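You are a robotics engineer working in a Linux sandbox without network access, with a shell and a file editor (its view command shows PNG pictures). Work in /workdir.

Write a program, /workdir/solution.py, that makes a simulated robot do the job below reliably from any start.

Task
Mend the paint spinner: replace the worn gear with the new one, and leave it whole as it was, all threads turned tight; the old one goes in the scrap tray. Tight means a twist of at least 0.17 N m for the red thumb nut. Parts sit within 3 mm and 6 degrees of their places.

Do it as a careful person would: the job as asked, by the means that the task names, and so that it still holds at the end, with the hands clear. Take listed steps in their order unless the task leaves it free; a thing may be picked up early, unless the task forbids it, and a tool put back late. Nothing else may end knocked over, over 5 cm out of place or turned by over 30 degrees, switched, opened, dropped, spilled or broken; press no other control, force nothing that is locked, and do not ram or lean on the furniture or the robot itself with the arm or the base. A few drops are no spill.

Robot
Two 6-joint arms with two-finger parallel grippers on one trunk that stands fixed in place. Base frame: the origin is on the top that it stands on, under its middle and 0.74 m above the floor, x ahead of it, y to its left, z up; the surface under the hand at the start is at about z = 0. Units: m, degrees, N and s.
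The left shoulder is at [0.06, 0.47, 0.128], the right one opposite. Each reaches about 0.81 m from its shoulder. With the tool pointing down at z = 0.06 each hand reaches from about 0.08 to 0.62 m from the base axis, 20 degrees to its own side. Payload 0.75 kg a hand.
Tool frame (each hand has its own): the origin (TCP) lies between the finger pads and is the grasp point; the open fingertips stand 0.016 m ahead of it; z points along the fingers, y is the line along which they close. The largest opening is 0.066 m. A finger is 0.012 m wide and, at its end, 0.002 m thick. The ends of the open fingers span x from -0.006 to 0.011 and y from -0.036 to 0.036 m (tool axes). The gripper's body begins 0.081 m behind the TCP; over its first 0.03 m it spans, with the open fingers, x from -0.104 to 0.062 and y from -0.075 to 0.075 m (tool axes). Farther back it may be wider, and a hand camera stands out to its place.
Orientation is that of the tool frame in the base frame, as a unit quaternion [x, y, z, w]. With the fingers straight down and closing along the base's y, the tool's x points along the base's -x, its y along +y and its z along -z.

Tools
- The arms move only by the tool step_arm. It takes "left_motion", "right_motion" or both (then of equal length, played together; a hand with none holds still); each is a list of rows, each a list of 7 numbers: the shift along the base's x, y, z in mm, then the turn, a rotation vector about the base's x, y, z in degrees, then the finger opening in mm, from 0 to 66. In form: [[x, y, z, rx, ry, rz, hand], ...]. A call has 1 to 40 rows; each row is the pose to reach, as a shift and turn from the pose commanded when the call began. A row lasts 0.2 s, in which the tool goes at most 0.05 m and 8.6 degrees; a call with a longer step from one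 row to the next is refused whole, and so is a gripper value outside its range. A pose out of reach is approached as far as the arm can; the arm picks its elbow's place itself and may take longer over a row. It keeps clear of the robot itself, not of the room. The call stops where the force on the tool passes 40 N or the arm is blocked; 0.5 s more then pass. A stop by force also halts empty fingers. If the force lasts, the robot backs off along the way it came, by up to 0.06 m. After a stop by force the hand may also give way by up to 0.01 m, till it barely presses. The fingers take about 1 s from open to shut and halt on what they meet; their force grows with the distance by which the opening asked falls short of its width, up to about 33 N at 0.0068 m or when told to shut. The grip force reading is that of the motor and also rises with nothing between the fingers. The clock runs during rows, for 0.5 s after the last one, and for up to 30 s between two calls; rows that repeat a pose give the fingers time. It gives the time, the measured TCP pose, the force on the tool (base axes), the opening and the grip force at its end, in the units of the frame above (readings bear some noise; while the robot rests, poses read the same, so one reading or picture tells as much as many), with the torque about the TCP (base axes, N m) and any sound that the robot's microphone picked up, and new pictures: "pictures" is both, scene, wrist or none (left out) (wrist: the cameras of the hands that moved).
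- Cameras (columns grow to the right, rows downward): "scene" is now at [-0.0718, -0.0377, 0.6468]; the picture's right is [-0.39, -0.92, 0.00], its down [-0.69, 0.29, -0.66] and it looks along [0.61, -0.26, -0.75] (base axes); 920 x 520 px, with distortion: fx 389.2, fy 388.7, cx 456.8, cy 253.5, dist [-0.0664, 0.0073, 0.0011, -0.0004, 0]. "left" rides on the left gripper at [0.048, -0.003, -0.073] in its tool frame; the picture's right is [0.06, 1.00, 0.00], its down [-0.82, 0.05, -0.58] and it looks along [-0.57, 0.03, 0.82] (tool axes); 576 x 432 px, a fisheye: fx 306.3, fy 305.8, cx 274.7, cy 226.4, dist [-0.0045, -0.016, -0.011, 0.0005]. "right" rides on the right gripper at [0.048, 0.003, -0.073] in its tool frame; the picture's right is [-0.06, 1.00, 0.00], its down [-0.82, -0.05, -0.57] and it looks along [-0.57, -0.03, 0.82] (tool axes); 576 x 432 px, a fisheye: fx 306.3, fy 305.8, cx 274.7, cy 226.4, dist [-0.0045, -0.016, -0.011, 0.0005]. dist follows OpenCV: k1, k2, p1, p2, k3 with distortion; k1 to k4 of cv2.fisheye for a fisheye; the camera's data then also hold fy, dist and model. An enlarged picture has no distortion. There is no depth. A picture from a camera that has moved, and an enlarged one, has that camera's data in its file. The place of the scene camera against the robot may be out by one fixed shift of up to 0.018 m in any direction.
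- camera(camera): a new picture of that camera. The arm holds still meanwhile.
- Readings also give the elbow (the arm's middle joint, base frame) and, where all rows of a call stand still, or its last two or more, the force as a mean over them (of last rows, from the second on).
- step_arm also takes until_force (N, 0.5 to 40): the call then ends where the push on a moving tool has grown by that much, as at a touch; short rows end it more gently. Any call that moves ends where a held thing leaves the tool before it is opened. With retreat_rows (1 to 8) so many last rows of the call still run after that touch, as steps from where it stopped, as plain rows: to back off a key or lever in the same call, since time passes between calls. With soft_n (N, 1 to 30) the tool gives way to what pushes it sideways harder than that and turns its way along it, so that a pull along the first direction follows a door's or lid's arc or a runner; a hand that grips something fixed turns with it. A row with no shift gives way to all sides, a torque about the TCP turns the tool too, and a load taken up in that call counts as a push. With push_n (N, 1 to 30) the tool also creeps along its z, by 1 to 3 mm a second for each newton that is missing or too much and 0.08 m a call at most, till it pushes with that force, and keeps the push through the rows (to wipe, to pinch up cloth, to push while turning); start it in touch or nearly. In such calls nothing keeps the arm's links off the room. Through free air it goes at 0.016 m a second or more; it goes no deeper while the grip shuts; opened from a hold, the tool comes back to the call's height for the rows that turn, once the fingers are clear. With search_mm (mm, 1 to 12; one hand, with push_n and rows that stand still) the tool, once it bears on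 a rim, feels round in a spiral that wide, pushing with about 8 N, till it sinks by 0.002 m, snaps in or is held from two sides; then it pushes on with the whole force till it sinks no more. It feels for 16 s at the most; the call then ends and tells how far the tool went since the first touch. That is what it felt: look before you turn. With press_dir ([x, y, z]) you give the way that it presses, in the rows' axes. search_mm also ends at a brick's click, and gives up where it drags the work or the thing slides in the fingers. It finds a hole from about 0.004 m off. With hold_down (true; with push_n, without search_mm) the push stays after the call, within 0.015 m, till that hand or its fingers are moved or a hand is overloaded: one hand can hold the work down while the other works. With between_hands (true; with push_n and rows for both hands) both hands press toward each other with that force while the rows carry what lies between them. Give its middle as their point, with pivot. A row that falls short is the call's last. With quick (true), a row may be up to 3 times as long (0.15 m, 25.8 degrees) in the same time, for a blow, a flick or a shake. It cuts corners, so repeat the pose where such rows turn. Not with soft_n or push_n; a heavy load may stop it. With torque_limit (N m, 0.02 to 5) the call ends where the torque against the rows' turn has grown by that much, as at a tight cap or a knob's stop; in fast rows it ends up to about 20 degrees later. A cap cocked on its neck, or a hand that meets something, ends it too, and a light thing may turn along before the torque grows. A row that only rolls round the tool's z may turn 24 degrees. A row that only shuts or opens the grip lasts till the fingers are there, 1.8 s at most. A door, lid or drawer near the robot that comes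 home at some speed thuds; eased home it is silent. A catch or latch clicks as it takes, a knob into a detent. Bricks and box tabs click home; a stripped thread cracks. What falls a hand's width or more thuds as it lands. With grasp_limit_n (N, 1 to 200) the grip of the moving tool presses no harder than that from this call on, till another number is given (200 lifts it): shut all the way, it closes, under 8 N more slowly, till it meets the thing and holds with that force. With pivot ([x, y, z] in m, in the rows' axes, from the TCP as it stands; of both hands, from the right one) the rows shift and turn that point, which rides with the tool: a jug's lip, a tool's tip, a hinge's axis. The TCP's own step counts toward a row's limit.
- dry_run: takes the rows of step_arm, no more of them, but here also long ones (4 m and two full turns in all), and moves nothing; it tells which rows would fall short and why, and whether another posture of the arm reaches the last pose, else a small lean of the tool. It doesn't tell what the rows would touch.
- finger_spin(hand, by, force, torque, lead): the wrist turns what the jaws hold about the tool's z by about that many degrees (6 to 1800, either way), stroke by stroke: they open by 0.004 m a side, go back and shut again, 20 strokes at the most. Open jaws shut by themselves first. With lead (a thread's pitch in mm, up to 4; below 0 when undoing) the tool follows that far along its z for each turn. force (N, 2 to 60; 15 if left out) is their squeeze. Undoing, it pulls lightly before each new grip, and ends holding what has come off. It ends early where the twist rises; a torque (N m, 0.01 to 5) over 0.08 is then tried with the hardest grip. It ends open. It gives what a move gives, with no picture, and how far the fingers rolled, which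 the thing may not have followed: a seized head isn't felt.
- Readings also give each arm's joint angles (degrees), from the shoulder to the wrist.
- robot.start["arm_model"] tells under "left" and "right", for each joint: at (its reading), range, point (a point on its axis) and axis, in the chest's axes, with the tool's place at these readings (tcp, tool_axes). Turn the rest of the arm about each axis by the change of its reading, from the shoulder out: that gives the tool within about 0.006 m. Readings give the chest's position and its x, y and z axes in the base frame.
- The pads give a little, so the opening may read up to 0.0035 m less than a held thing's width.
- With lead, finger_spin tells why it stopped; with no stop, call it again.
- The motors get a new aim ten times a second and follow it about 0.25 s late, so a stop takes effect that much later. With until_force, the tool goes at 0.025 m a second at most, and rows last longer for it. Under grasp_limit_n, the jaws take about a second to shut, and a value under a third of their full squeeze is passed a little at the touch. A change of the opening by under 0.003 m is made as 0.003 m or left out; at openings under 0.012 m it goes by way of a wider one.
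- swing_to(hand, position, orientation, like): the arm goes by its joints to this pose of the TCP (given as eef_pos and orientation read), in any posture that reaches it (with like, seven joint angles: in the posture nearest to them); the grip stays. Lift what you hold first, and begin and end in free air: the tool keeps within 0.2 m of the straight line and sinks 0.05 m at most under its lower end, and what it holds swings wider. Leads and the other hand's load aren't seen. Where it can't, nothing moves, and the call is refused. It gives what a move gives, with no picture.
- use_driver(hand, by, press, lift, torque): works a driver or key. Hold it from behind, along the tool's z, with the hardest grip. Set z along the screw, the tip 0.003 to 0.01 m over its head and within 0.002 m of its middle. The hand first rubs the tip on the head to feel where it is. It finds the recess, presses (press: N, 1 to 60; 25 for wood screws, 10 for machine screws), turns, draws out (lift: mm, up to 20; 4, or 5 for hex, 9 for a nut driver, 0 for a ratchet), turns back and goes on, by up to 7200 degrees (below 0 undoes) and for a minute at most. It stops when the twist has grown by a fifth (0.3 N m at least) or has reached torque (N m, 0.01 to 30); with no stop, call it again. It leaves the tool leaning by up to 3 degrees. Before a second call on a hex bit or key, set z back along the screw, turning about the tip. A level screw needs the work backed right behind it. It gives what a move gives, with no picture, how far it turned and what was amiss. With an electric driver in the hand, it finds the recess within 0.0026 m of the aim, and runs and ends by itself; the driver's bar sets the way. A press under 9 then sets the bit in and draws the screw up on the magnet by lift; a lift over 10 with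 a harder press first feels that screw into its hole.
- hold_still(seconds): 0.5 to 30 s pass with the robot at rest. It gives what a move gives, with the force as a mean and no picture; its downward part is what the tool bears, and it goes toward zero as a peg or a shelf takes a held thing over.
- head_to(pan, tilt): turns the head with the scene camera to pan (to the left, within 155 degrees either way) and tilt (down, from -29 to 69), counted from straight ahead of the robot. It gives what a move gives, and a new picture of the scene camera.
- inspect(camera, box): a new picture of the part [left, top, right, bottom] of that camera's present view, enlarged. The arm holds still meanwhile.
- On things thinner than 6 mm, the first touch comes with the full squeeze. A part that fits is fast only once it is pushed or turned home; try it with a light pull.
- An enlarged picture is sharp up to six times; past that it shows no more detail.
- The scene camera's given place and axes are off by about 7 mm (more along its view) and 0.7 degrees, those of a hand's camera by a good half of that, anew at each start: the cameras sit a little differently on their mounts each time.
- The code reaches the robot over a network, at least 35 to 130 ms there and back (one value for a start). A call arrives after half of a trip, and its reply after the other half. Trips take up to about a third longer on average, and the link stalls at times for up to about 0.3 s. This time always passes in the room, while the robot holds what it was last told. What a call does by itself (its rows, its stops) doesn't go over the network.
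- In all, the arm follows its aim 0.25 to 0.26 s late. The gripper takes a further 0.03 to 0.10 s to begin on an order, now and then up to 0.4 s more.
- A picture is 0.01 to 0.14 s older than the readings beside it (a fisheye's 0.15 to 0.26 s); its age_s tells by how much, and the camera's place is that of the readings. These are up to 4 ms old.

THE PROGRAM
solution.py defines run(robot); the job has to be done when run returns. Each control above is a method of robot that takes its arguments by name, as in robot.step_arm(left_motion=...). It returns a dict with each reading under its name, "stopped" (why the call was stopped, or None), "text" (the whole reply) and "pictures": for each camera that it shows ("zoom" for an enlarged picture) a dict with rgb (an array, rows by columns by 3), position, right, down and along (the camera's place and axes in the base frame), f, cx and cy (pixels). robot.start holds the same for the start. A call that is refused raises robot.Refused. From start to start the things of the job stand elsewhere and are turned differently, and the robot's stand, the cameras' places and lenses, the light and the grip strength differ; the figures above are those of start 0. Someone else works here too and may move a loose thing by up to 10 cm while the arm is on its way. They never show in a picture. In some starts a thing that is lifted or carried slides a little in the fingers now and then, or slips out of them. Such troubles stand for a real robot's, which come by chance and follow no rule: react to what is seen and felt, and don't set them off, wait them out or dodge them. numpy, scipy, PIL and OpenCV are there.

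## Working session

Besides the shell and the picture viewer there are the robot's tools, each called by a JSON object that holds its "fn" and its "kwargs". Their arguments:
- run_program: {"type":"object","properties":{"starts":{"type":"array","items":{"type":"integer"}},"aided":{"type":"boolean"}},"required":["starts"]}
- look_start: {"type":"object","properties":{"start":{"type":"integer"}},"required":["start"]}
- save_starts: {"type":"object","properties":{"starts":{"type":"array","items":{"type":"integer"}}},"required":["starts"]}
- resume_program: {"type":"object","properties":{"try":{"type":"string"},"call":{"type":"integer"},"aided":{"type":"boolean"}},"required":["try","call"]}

Start 0 reads:
clock: 0.0
left_eef_pos: [0.3952, 0.4681, 0.2317]
left_orientation: [0.0, 1.0, 0.001, -0.01]
left_ft_force: [-0.2, -0.9, -0.5]
left_wrist_torque: [-0.01, 0.0, -0.01]
left_width: 0.066
left_gripper_force: 0.1
left_joint angles: [0.3, -3.9, 0.0, 93.9, -0.1, 91.2, 0.3]
left_elbow: [0.0992, 0.4698, 0.4311]
right_eef_pos: [0.3412, -0.3246, 0.2391]
right_orientation: [-0.001, 1.0, -0.004, -0.008]
right_ft_force: [-0.5, 0.0, 0.1]
right_wrist_torque: [-0.03, 0.03, -0.01]
right_width: 0.066
right_gripper_force: 0.1
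right_joint angles: [27.3, -7.4, 0.0, 96.3, 0.0, 92.1, 27.2]
right_elbow: [0.0781, -0.461, 0.4331]
chest position: [-0.0001, 0.0, 0.1279]
chest axes: [[1.0, 0.0, 0.0], [0.0, 1.0, 0.0], [0.0, 0.0, 1.0]]
head pan, tilt: [-23.1, 48.4]
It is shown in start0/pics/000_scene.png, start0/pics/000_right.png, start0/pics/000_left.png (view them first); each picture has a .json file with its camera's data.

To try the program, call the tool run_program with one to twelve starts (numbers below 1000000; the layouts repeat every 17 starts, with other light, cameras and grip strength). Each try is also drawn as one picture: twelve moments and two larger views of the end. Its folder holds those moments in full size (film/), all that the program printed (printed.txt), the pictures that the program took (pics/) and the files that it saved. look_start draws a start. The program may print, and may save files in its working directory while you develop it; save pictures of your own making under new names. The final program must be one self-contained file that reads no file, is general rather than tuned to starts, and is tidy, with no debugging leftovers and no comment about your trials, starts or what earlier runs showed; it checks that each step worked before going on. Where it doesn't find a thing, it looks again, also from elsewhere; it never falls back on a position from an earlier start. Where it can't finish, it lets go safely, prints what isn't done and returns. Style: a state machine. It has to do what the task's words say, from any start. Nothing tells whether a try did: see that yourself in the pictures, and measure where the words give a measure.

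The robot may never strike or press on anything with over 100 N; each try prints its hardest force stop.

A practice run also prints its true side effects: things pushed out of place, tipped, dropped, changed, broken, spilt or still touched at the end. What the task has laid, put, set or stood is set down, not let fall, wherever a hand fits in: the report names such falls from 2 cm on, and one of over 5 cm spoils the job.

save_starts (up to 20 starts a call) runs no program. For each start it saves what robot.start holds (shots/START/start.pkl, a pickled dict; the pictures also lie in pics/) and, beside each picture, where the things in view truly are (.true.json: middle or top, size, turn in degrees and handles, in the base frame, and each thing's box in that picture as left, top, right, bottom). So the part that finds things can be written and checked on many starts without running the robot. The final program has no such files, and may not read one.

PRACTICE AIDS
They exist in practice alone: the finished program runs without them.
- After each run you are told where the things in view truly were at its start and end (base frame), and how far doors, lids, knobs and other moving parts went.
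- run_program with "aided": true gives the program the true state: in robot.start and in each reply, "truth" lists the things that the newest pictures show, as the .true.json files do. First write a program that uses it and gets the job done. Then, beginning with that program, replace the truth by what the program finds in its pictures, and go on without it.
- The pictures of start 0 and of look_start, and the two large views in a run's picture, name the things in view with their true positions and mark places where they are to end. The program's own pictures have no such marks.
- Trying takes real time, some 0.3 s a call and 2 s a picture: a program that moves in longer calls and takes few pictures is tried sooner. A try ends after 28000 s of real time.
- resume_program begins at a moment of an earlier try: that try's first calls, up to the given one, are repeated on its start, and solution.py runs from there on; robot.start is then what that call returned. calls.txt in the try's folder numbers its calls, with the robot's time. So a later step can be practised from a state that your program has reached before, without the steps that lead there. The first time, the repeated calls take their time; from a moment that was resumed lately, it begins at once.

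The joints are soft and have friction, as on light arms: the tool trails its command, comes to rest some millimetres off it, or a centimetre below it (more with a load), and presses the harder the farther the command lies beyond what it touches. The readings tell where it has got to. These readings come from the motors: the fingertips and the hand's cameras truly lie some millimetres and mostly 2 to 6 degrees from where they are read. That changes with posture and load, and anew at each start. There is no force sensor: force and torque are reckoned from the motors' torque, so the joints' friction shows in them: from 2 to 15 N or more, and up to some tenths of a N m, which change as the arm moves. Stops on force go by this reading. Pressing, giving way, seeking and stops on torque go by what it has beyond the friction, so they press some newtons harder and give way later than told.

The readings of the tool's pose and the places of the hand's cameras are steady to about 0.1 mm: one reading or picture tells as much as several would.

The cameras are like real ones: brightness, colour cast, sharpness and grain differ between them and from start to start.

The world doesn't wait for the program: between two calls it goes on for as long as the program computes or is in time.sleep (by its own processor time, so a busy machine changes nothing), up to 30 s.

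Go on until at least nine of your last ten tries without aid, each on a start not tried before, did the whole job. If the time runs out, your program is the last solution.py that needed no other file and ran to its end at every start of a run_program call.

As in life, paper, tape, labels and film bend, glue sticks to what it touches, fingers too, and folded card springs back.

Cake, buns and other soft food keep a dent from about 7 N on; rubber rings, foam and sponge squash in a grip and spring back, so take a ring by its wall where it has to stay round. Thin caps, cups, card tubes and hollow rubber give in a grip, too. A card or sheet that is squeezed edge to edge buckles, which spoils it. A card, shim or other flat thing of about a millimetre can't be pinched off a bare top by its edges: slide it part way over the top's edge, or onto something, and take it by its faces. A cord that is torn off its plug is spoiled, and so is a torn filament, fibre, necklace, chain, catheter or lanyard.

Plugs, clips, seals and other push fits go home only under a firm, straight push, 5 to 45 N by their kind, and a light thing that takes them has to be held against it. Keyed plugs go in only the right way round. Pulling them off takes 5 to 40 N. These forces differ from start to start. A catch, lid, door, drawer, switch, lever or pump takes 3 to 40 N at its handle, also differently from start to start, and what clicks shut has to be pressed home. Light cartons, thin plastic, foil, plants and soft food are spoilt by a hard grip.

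```bash
cd /workdir; ls -laR . | head -50; cat start0/pics/*.json; nproc; free -g
```

```text
.:
total 16
drwxr-xr-x  4 agent agent 4096 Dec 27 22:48 .
drwxr-xr-x 22 root  root  4096 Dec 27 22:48 ..
drwxr-xr-x  2 agent agent 4096 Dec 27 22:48 pics
drwxr-xr-x  3 agent agent 4096 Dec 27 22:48 start0

./pics:
total 8
drwxr-xr-x 2 agent agent 4096 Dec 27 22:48 .
drwxr-xr-x 4 agent agent 4096 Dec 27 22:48 ..

./start0:
total 12
drwxr-xr-x 3 agent agent 4096 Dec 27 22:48 .
drwxr-xr-x 4 agent agent 4096 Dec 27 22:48 ..
drwxr-xr-x 2 agent agent 4096 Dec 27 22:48 pics

./start0/pics:
total 1136
drwxr-xr-x 2 agent agent   4096 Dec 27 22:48 .
drwxr-xr-x 3 agent agent   4096 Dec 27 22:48 ..
-rw-r--r-- 1 agent agent    274 Jan  1  1970 000_left.json
-rw-r--r-- 1 agent agent 269182 Jan  1  1970 000_left.png
-rw-r--r-- 1 agent agent    277 Jan  1  1970 000_right.json
-rw-r--r-- 1 agent agent 273866 Jan  1  1970 000_right.png
-rw-r--r-- 1 agent agent    278 Jan  1  1970 000_scene.json
-rw-r--r-- 1 agent agent 597762 Jan  1  1970 000_scene.png
{"position": [0.3486, 0.4657, 0.3061], "right": [-0.0583, 0.9982, 0.0031], "down": [0.8276, 0.0465, 0.5595], "along": [0.5584, 0.0351, -0.8289], "f": 306.3, "cx": 274.7, "cy": 226.4, "fy": 305.8, "dist": [-0.0045, -0.016, -0.011, 0.0005], "model": "fisheye", "age_s": 0.201}{"position": [0.2944, -0.3211, 0.3122], "right": [0.0591, 0.9983, -0.0092], "down": [0.8258, -0.0437, 0.5624], "along": [0.5609, -0.0407, -0.8268], "f": 306.3, "cx": 274.7, "cy": 226.4, "fy": 305.8, "dist": [-0.0045, -0.016, -0.011, 0.0005], "model": "fisheye", "age_s": 0.195}{"position": [-0.0718, -0.0377, 0.6468], "right": [-0.393, -0.9195, 0.0], "down": [-0.6872, 0.2937, -0.6645], "along": [0.611, -0.2611, -0.7473], "f": 389.2, "cx": 456.8, "cy": 253.5, "fy": 388.7, "dist": [-0.0664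, 0.0073, 0.0011, -0.0004, 0], "model": "radial", "age_s": 0.124}2
               total        used        free      shared  buff/cache   available
Mem:               3           0           3           0           0           3
Swap:              0           0           0
```

View /workdir/start0/pics/000_scene.png

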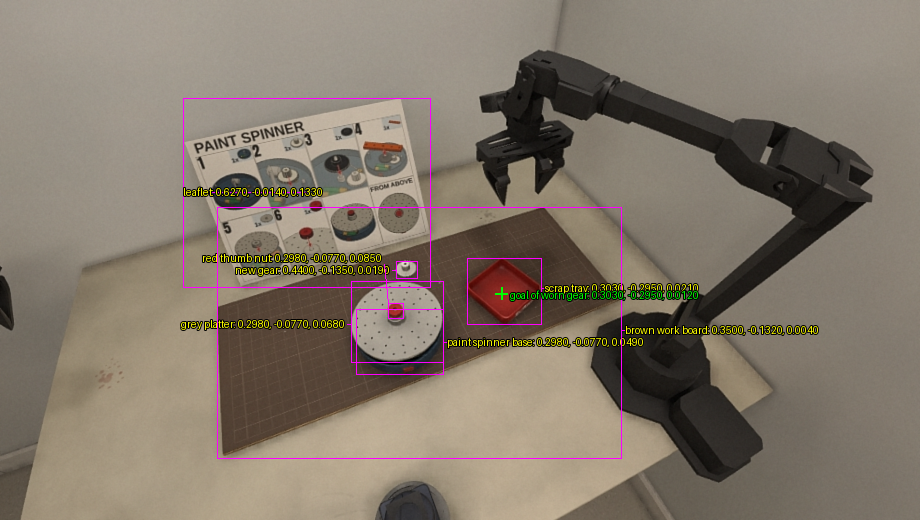

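View /workdir/start0/pics/000_right.png

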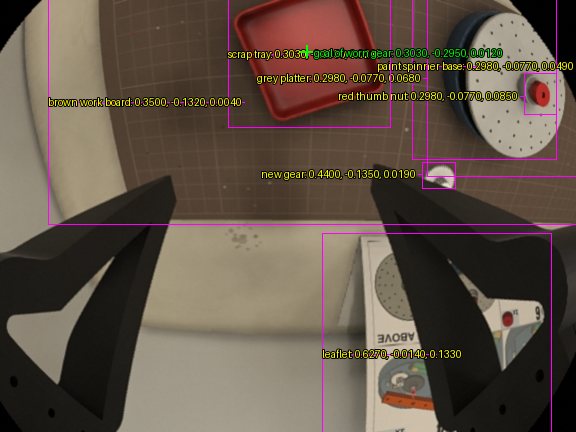

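View /workdir/start0/pics/000_left.png

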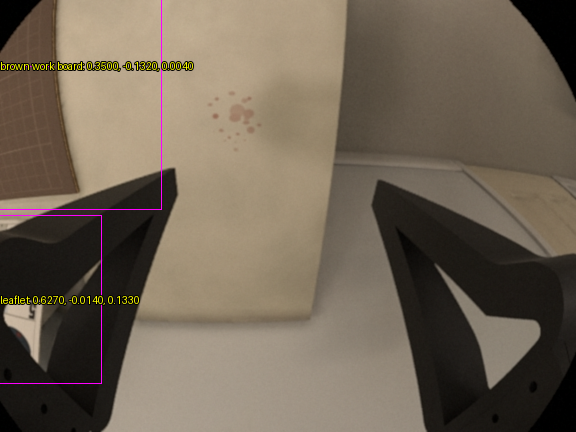

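{"fn": "save_starts", "kwargs": {"starts": [0,1,2,3,4,5,6,7,8,9,10,11,12,13,14,15,16]}}

```text
shots/0: start.pkl, pics/000_scene.true.json, pics/000_right.true.json, pics/000_left.true.json
shots/1: start.pkl, pics/000_scene.true.json, pics/000_right.true.json, pics/000_left.true.json
shots/2: start.pkl, pics/000_scene.true.json, pics/000_right.true.json, pics/000_left.true.json
shots/3: start.pkl, pics/000_scene.true.json, pics/000_right.true.json, pics/000_left.true.json
shots/4: start.pkl, pics/000_scene.true.json, pics/000_right.true.json, pics/000_left.true.json
shots/5: start.pkl, pics/000_scene.true.json, pics/000_right.true.json, pics/000_left.true.json
shots/6: start.pkl, pics/000_scene.true.json, pics/000_right.true.json, pics/000_left.true.json
shots/7: start.pkl, pics/000_scene.true.json, pics/000_right.true.json, pics/000_left.true.json
shots/8: start.pkl, pics/000_scene.true.json, pics/000_right.true.json, pics/000_left.true.json
shots/9: start.pkl, pics/000_scene.true.json, pics/000_right.true.json, pics/000_left.true.json
shots/10: start.pkl, pics/000_scene.true.json, pics/000_right.true.json, pics/000_left.true.json
shots/11: start.pkl, pics/000_scene.true.json, pics/000_right.true.json, pics/000_left.true.json
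shots/12: start.pkl, pics/000_scene.true.json, pics/000_right.true.json, pics/000_left.true.json
shots/13: start.pkl, pics/000_scene.true.json, pics/000_right.true.json, pics/000_left.true.json
shots/14: start.pkl, pics/000_scene.true.json, pics/000_right.true.json, pics/000_left.true.json
shots/15: start.pkl, pics/000_scene.true.json, pics/000_right.true.json, pics/000_left.true.json
shots/16: start.pkl, pics/000_scene.true.json, pics/000_right.true.json, pics/000_left.true.json
```

```bash
cd /workdir; cat > solution.py <<'EOF'
import numpy as np, pickle
def run(robot):
    s = robot.start
    print({k:v for k,v in s.items() if k!='pictures'})
    for box in ([180,95,435,290],[185,140,315,220],[295,100,425,200],[210,195,340,290],[320,170,440,260],[340,250,460,380],[385,250,425,285],[460,250,550,330]):
        r = robot.inspect(camera='scene', box=box)
        print(r['text'])
        print({k:(v if k!='rgb' else v.shape) for k,v in r['pictures']['zoom'].items()})
EOF
```

```text
(no output)
```

{"fn": "run_program", "kwargs": {"starts": [0], "aided": true}}

```text
start 0: the program ran to its end; ended at 1 s after 8 calls; force stops 0; side effects: none; picture: runs/002_start0/film.png
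truly, at the start (base frame, m): paint spinner base middle [0.298, -0.077, 0.049], turned -97.0 degrees; new gear middle [0.44, -0.135, 0.019], turned -151.0 degrees; grey platter middle [0.298, -0.077, 0.068], turned -97.0 degrees; red thumb nut middle [0.298, -0.077, 0.085], turned -97.0 degrees; spinner scrap top [0.303, -0.295, 0.012], turned -70.0 degrees; scrap tray middle [0.303, -0.295, 0.021], turned -70.0 degrees; brown work board middle [0.35, -0.132, 0.004], turned -90.0 degrees; leaflet middle [0.627, -0.014, 0.133], turned -92.0 degrees
truly, at the end (base frame, m): paint spinner base middle [0.298, -0.077, 0.049], turned -97.0 degrees; new gear middle [0.44, -0.135, 0.019], turned -151.0 degrees; grey platter middle [0.298, -0.077, 0.068], turned -97.0 degrees; red thumb nut middle [0.298, -0.077, 0.085], turned -97.0 degrees; spinner scrap top [0.303, -0.295, 0.012], turned -70.0 degrees; scrap tray middle [0.303, -0.295, 0.021], turned -70.0 degrees; brown work board middle [0.35, -0.132, 0.004], turned -90.0 degrees; leaflet middle [0.627, -0.014, 0.133], turned -92.0 degrees
.0016, 1.0, -0.0086], [-0.0159, -0.0087, -0.9998]]}}}
2.53 times; it has an f, cx and cy of its own
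{'position': array([-0.0718, -0.0377,  0.6468]), 'right': array([-0.393 , -0.9195,  0.    ]), 'down': array([-0.6872,  0.2937, -0.6645]), 'along': array([ 0.611 , -0.2611, -0.7473]), 'f': 986.6, 'cx': 854.9, 'cy': 422.0, 'age_s': 0.104, 'rgb': (518, 920, 3)}
6.13 times; it has an f, cx and cy of its own
{'position': array([-0.0718, -0.0377,  0.6468]), 'right': array([-0.393 , -0.9195,  0.    ]), 'down': array([-0.6872,  0.2937, -0.6645]), 'along': array([ 0.611 , -0.2611, -0.7473]), 'f': 2383.9, 'cx': 1763.4, 'cy': 725.4, 'age_s': 0.104, 'rgb': (518, 920, 3)}
4.99 times; it has an f, cx and cy of its own
{'position': array([-0.0718, -0.0377,  0.6468]), 'right': array([-0.393 , -0.9195,  0.    ]), 'down': array([-0.6872,  0.2937, -0.6645]), 'along': array([ 0.611 , -0.2611, -0.7473]), 'f': 1942.0, 'cx': 952.2, 'cy': 785.0, 'age_s': 0.104, 'rgb': (518, 920, 3)}
5.29 times; it has an f, cx and cy of its own
{'position': array([-0.0718, -0.0377,  0.6468]), 'right': array([-0.393 , -0.9195,  0.    ]), 'down': array([-0.6872,  0.2937, -0.6645]), 'along': array([ 0.611 , -0.2611, -0.7473]), 'f': 2059.3, 'cx': 1442.3, 'cy': 319.9, 'age_s': 0.114, 'rgb': (518, 920, 3)}
5.68 times; it has an f, cx and cy of its own
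{'position': array([-0.0718, -0.0377,  0.6468]), 'right': array([-0.393 , -0.9195,  0.    ]), 'down': array([-0.6872,  0.2937, -0.6645]), 'along': array([ 0.611 , -0.2611, -0.7473]), 'f': 2209.8, 'cx': 900.2, 'cy': 480.7, 'age_s': 0.114, 'rgb': (518, 920, 3)}
3.93 times; it has an f, cx and cy of its own
{'position': array([-0.0718, -0.0377,  0.6468]), 'right': array([-0.393 , -0.9195,  0.    ]), 'down': array([-0.6872,  0.2937, -0.6645]), 'along': array([ 0.611 , -0.2611, -0.7473]), 'f': 1529.8, 'cx': 685.7, 'cy': 13.9, 'age_s': 0.124, 'rgb': (518, 920, 3)}
13.63 times; it has an f, cx and cy of its own
{'position': array([-0.0718, -0.0377,  0.6468]), 'right': array([-0.393 , -0.9195,  0.    ]), 'down': array([-0.6872,  0.2937, -0.6645]), 'along': array([ 0.611 , -0.2611, -0.7473]), 'f': 5303.3, 'cx': 1166.5, 'cy': 67.6, 'age_s': 0.124, 'rgb': (518, 920, 3)}
6.42 times; it has an f, cx and cy of its own
{'position': array([-0.0718, -0.0377,  0.6468]), 'right': array([-0.393 , -0.9195,  0.    ]), 'down': array([-0.6872,  0.2937, -0.6645]), 'along': array([ 0.611 , -0.2611, -0.7473]), 'f': 2500.5, 'cx': 148.4, 'cy': 22.8, 'age_s': 0.1, 'rgb': (518, 920, 3)}
```

```bash
cd /workdir; ls -R runs | head -50; head -c 5000 runs/002_start0/printed.txt; cat shots/0/pics/000_scene.true.json
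```

```text
runs:
002_start0

runs/002_start0:
calls.txt
film
film.png
pics
printed.txt
solution.py

runs/002_start0/film:
00_0s.png
01_0s.png
02_0s.png
03_0s.png
04_0s.png
05_0s.png
06_1s.png
07_1s.png
08_1s.png
09_1s.png
10_1s.png
11_1s.png

runs/002_start0/pics:
000_left.json
000_left.png
000_right.json
000_right.png
000_scene.json
000_scene.png
001_zoom.json
001_zoom.png
002_zoom.json
002_zoom.png
003_zoom.json
003_zoom.png
004_zoom.json
004_zoom.png
005_zoom.json
005_zoom.png
006_zoom.json
006_zoom.png
007_zoom.json
007_zoom.png
008_zoom.json
008_zoom.png
{'stopped': None, 'text': 'clock: 0.0\nleft_eef_pos: [0.3952, 0.4681, 0.2317]\nleft_orientation: [0.0, 1.0, 0.001, -0.01]\nleft_ft_force: [-0.2, -0.9, -0.5]\nleft_wrist_torque: [-0.01, 0.0, -0.01]\nleft_width: 0.066\nleft_gripper_force: 0.1\nleft_joint angles: [0.3, -3.9, 0.0, 93.9, -0.1, 91.2, 0.3]\nleft_elbow: [0.0992, 0.4698, 0.4311]\nright_eef_pos: [0.3412, -0.3246, 0.2391]\nright_orientation: [-0.001, 1.0, -0.004, -0.008]\nright_ft_force: [-0.5, 0.0, 0.1]\nright_wrist_torque: [-0.03, 0.03, -0.01]\nright_width: 0.066\nright_gripper_force: 0.1\nright_joint angles: [27.3, -7.4, 0.0, 96.3, 0.0, 92.1, 27.2]\nright_elbow: [0.0781, -0.461, 0.4331]\nchest position: [-0.0001, 0.0, 0.1279]\nchest axes: [[1.0, 0.0, 0.0], [0.0, 1.0, 0.0], [0.0, 0.0, 1.0]]\nhead pan, tilt: [-23.1, 48.4]', 'clock': 0.0, 'left_eef_pos': [0.3952, 0.4681, 0.2317], 'left_orientation': [0.0, 1.0, 0.001, -0.01], 'left_ft_force': [-0.2, -0.9, -0.5], 'left_wrist_torque': [-0.01, 0.0, -0.01], 'left_width': 0.066, 'left_gripper_force': 0.1, 'left_joint angles': [0.3, -3.9, 0.0, 93.9, -0.1, 91.2, 0.3], 'left_elbow': [0.0992, 0.4698, 0.4311], 'right_eef_pos': [0.3412, -0.3246, 0.2391], 'right_orientation': [-0.001, 1.0, -0.004, -0.008], 'right_ft_force':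 [-0.5, 0.0, 0.1], 'right_wrist_torque': [-0.03, 0.03, -0.01], 'right_width': 0.066, 'right_gripper_force': 0.1, 'right_joint angles': [27.3, -7.4, 0.0, 96.3, 0.0, 92.1, 27.2], 'right_elbow': [0.0781, -0.461, 0.4331], 'chest position': [-0.0001, 0.0, 0.1279], 'chest axes': [[1.0, 0.0, 0.0], [0.0, 1.0, 0.0], [0.0, 0.0, 1.0]], 'head pan, tilt': [-23.1, 48.4], 'truth': [{'name': 'paint spinner base', 'centre': [0.298, -0.077, 0.049], 'size': [0.16, 0.16, 0.081], 'yaw': -97.0, 'tilt': 0, 'foot_top_z': [0.008, 0.089]}, {'name': 'new gear', 'centre': [0.44, -0.135, 0.019], 'size': [0.042, 0.042, 0.021], 'yaw': -151.0, 'tilt': 0, 'foot_top_z': [0.008, 0.029]}, {'name': 'grey platter', 'centre': [0.298, -0.077, 0.068], 'size': [0.16, 0.16, 0.02], 'yaw': -97.0, 'tilt': 0, 'foot_top_z': [0.058, 0.078]}, {'name': 'red thumb nut', 'centre': [0.298, -0.077, 0.085], 'size': [0.025, 0.025, 0.014], 'yaw': -97.0, 'tilt': 0, 'foot_top_z': [0.078, 0.092]}, {'name': 'spinner scrap', 'top': [0.303, -0.295, 0.012], 'size': [0.104, 0.104], 'yaw': -70.0}, {'name': 'scrap tray', 'centre': [0.303, -0.295, 0.021], 'size': [0.11, 0.11, 0.026], 'yaw': -70.0, 'tilt': 0, 'foot_top_z': [0.008, 0.034]}, {'name': 'brown work board', 'centre': [0.35, -0.132, 0.004], 'size': [0.76, 0.3, 0.008], 'yaw': -90.0, 'tilt': 0, 'foot_top_z': [0.0, 0.008]}, {'name': 'leaflet', 'centre': [0.627, -0.014, 0.133], 'size': [0.42, 0.193, 0.265], 'yaw': -92.0, 'tilt': 0, 'foot_top_z': [0.0, 0.265]}], 'arm_model': {'left': {'at': [0.35, -3.91, 0.01, 93.85, -0.08, 91.19, 0.26], 'range': [[-175.0, 175.0], [-104.0, 70.0], [0.0, 0.0], [2.0, 178.0], [-175.0, 175.0], [-105.0, 126.0], [-175.0, 175.0]], 'point': [[0.06, 0.47, -0.048], [0.06, 0.47, 0.0], [0.06, 0.47, 0.0], [0.099, 0.4698, 0.3034], [0.299, 0.4686, 0.3036], [0.399, 0.468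, 0.3037], [0.3969, 0.4681, 0.199]], 'axis': [[0.0, 0.0, -1.0], [0.006, 1.0, 0.0], [0.0, 0.0, 0.0], [0.006, 1.0, 0.0], [-1.0, 0.006, -0.001], [0.006, 1.0, 0.0014], [0.0198, -0.0015, 0.9998]], 'slides': [False, False, False, False, False, False, False], 'tcp': [0.3951, 0.4683, 0.104], 'tool_axes': [[-0.9998, 0.0007, 0.019], [0.0007, 1.0, 0.0015], [-0.019, 0.0015, -0.9998]]}, 'right': {'at': [27.34, -7.41, 0.0, 96.34, 0.0, 92.14, 27.21], 'range': [[-175.0, 175.0], [-104.0, 70.0], [0.0, 0.0], [2.0, 178.0], [-175.0, 175.0], [-105.0, 126.0], [-175.0, 175.0]], 'point': [[0.06, -0.47, -0.048], [0.06, -0.47, 0.0], [0.06, -0.47, 0.0], [0.0781, -0.4606, 0.3052], [0.2557, -0.3688, 0.3089], [0.3445, -0.3229, 0.3108], [0.3428, -0.3238, 0.2061]], 'axis': [[0.0, 0.0, 1.0], [-0.4593, 0.8883, 0.0], [0.0, 0.0, 0.0], [-0.4593, 0.8883, 0.0], [0.8881, 0.4593, 0.0186], [-0.4593, 0.8883, 0.0], [-0.0167, -0.0087, -0.9998]], 'slides': [False, False, False, False, False, False, False], 'tcp': [0.3413, -0.3246, 0.1111], 'tool_axes': [[-0.9999, -0.0015, 0.0159], [-0.0016, 1.0, -0.0086], [-0.0159, -0.0087, -0.9998]]}}}
2.53 times; it has an f, cx and cy of its own
{'position': array([-0.0718, -0.0377,  0.6468]), 'right': array([-0.393 , -0.9195,  0.    ]), 'down': array([-0.6872,  0.2937, -0.6645]), 'along': array([ 0.611 , -0.2611, -0.7473]), 'f': 986.6, 'cx': 854.9, 'cy': 422.0, 'age_s': 0.104, 'rgb': (518, 920, 3)}
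6.13 times; it has an f, cx and cy of its own
{'position': array([-0.0718, -0.0377,  0.6468]), 'right': array([-0.393 , -0.9195,  0.    ]), 'down': array([-0.6872,  0.2937, -0.6645]), 'along': array([ 0.611 , -0.2611, -0.7473]), 'f': 2383.9, 'cx': 1763.4, 'cy': 725.4, 'age_s': 0.104, 'rgb': (518, 920, 3)}
4.99 times; it has an f, cx and cy of its own
{'position': array([-0.0718, -0.0377,  0.6468]), 'right': array([-0.393 , -0.9195,  0.    ]), 'down': array([-0.6872,  0.2937, -0.6645]), 'along': array([ 0.611 , -0.2611, -0.7473]), 'f': 1942.0{"time_s": 0.0, "things": [{"name": "paint spinner base", "centre": [0.298, -0.077, 0.049], "size": [0.16, 0.16, 0.081], "yaw": -97.0, "tilt": 0, "foot_top_z": [0.008, 0.089], "box": [356, 309, 443, 374]}, {"name": "new gear", "centre": [0.44, -0.135, 0.019], "size": [0.042, 0.042, 0.021], "yaw": -151.0, "tilt": 0, "foot_top_z": [0.008, 0.029], "box": [396, 261, 417, 278]}, {"name": "grey platter", "centre": [0.298, -0.077, 0.068], "size": [0.16, 0.16, 0.02], "yaw": -97.0, "tilt": 0, "foot_top_z": [0.058, 0.078], "box": [351, 281, 443, 362]}, {"name": "red thumb nut", "centre": [0.298, -0.077, 0.085], "size": [0.025, 0.025, 0.014], "yaw": -97.0, "tilt": 0, "foot_top_z": [0.078, 0.092], "box": [388, 303, 403, 318]}, {"name": "spinner scrap", "top": [0.303, -0.295, 0.012], "size": [0.104, 0.104], "yaw": -70.0}, {"name": "scrap tray", "centre": [0.303, -0.295, 0.021], "size": [0.11, 0.11, 0.026], "yaw": -70.0, "tilt": 0, "foot_top_z": [0.008, 0.034], "box": [467, 258, 541, 324]}, {"name": "brown work board", "centre": [0.35, -0.132, 0.004], "size": [0.76, 0.3, 0.008], "yaw": -90.0, "tilt": 0, "foot_top_z": [0.0, 0.008], "box": [217, 207, 621, 458]}, {"name": "leaflet", "centre": [0.627, -0.014, 0.133], "size": [0.42, 0.193, 0.265], "yaw":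 -92.0, "tilt": 0, "foot_top_z": [0.0, 0.265], "box": [183, 98, 430, 287]}]}
```

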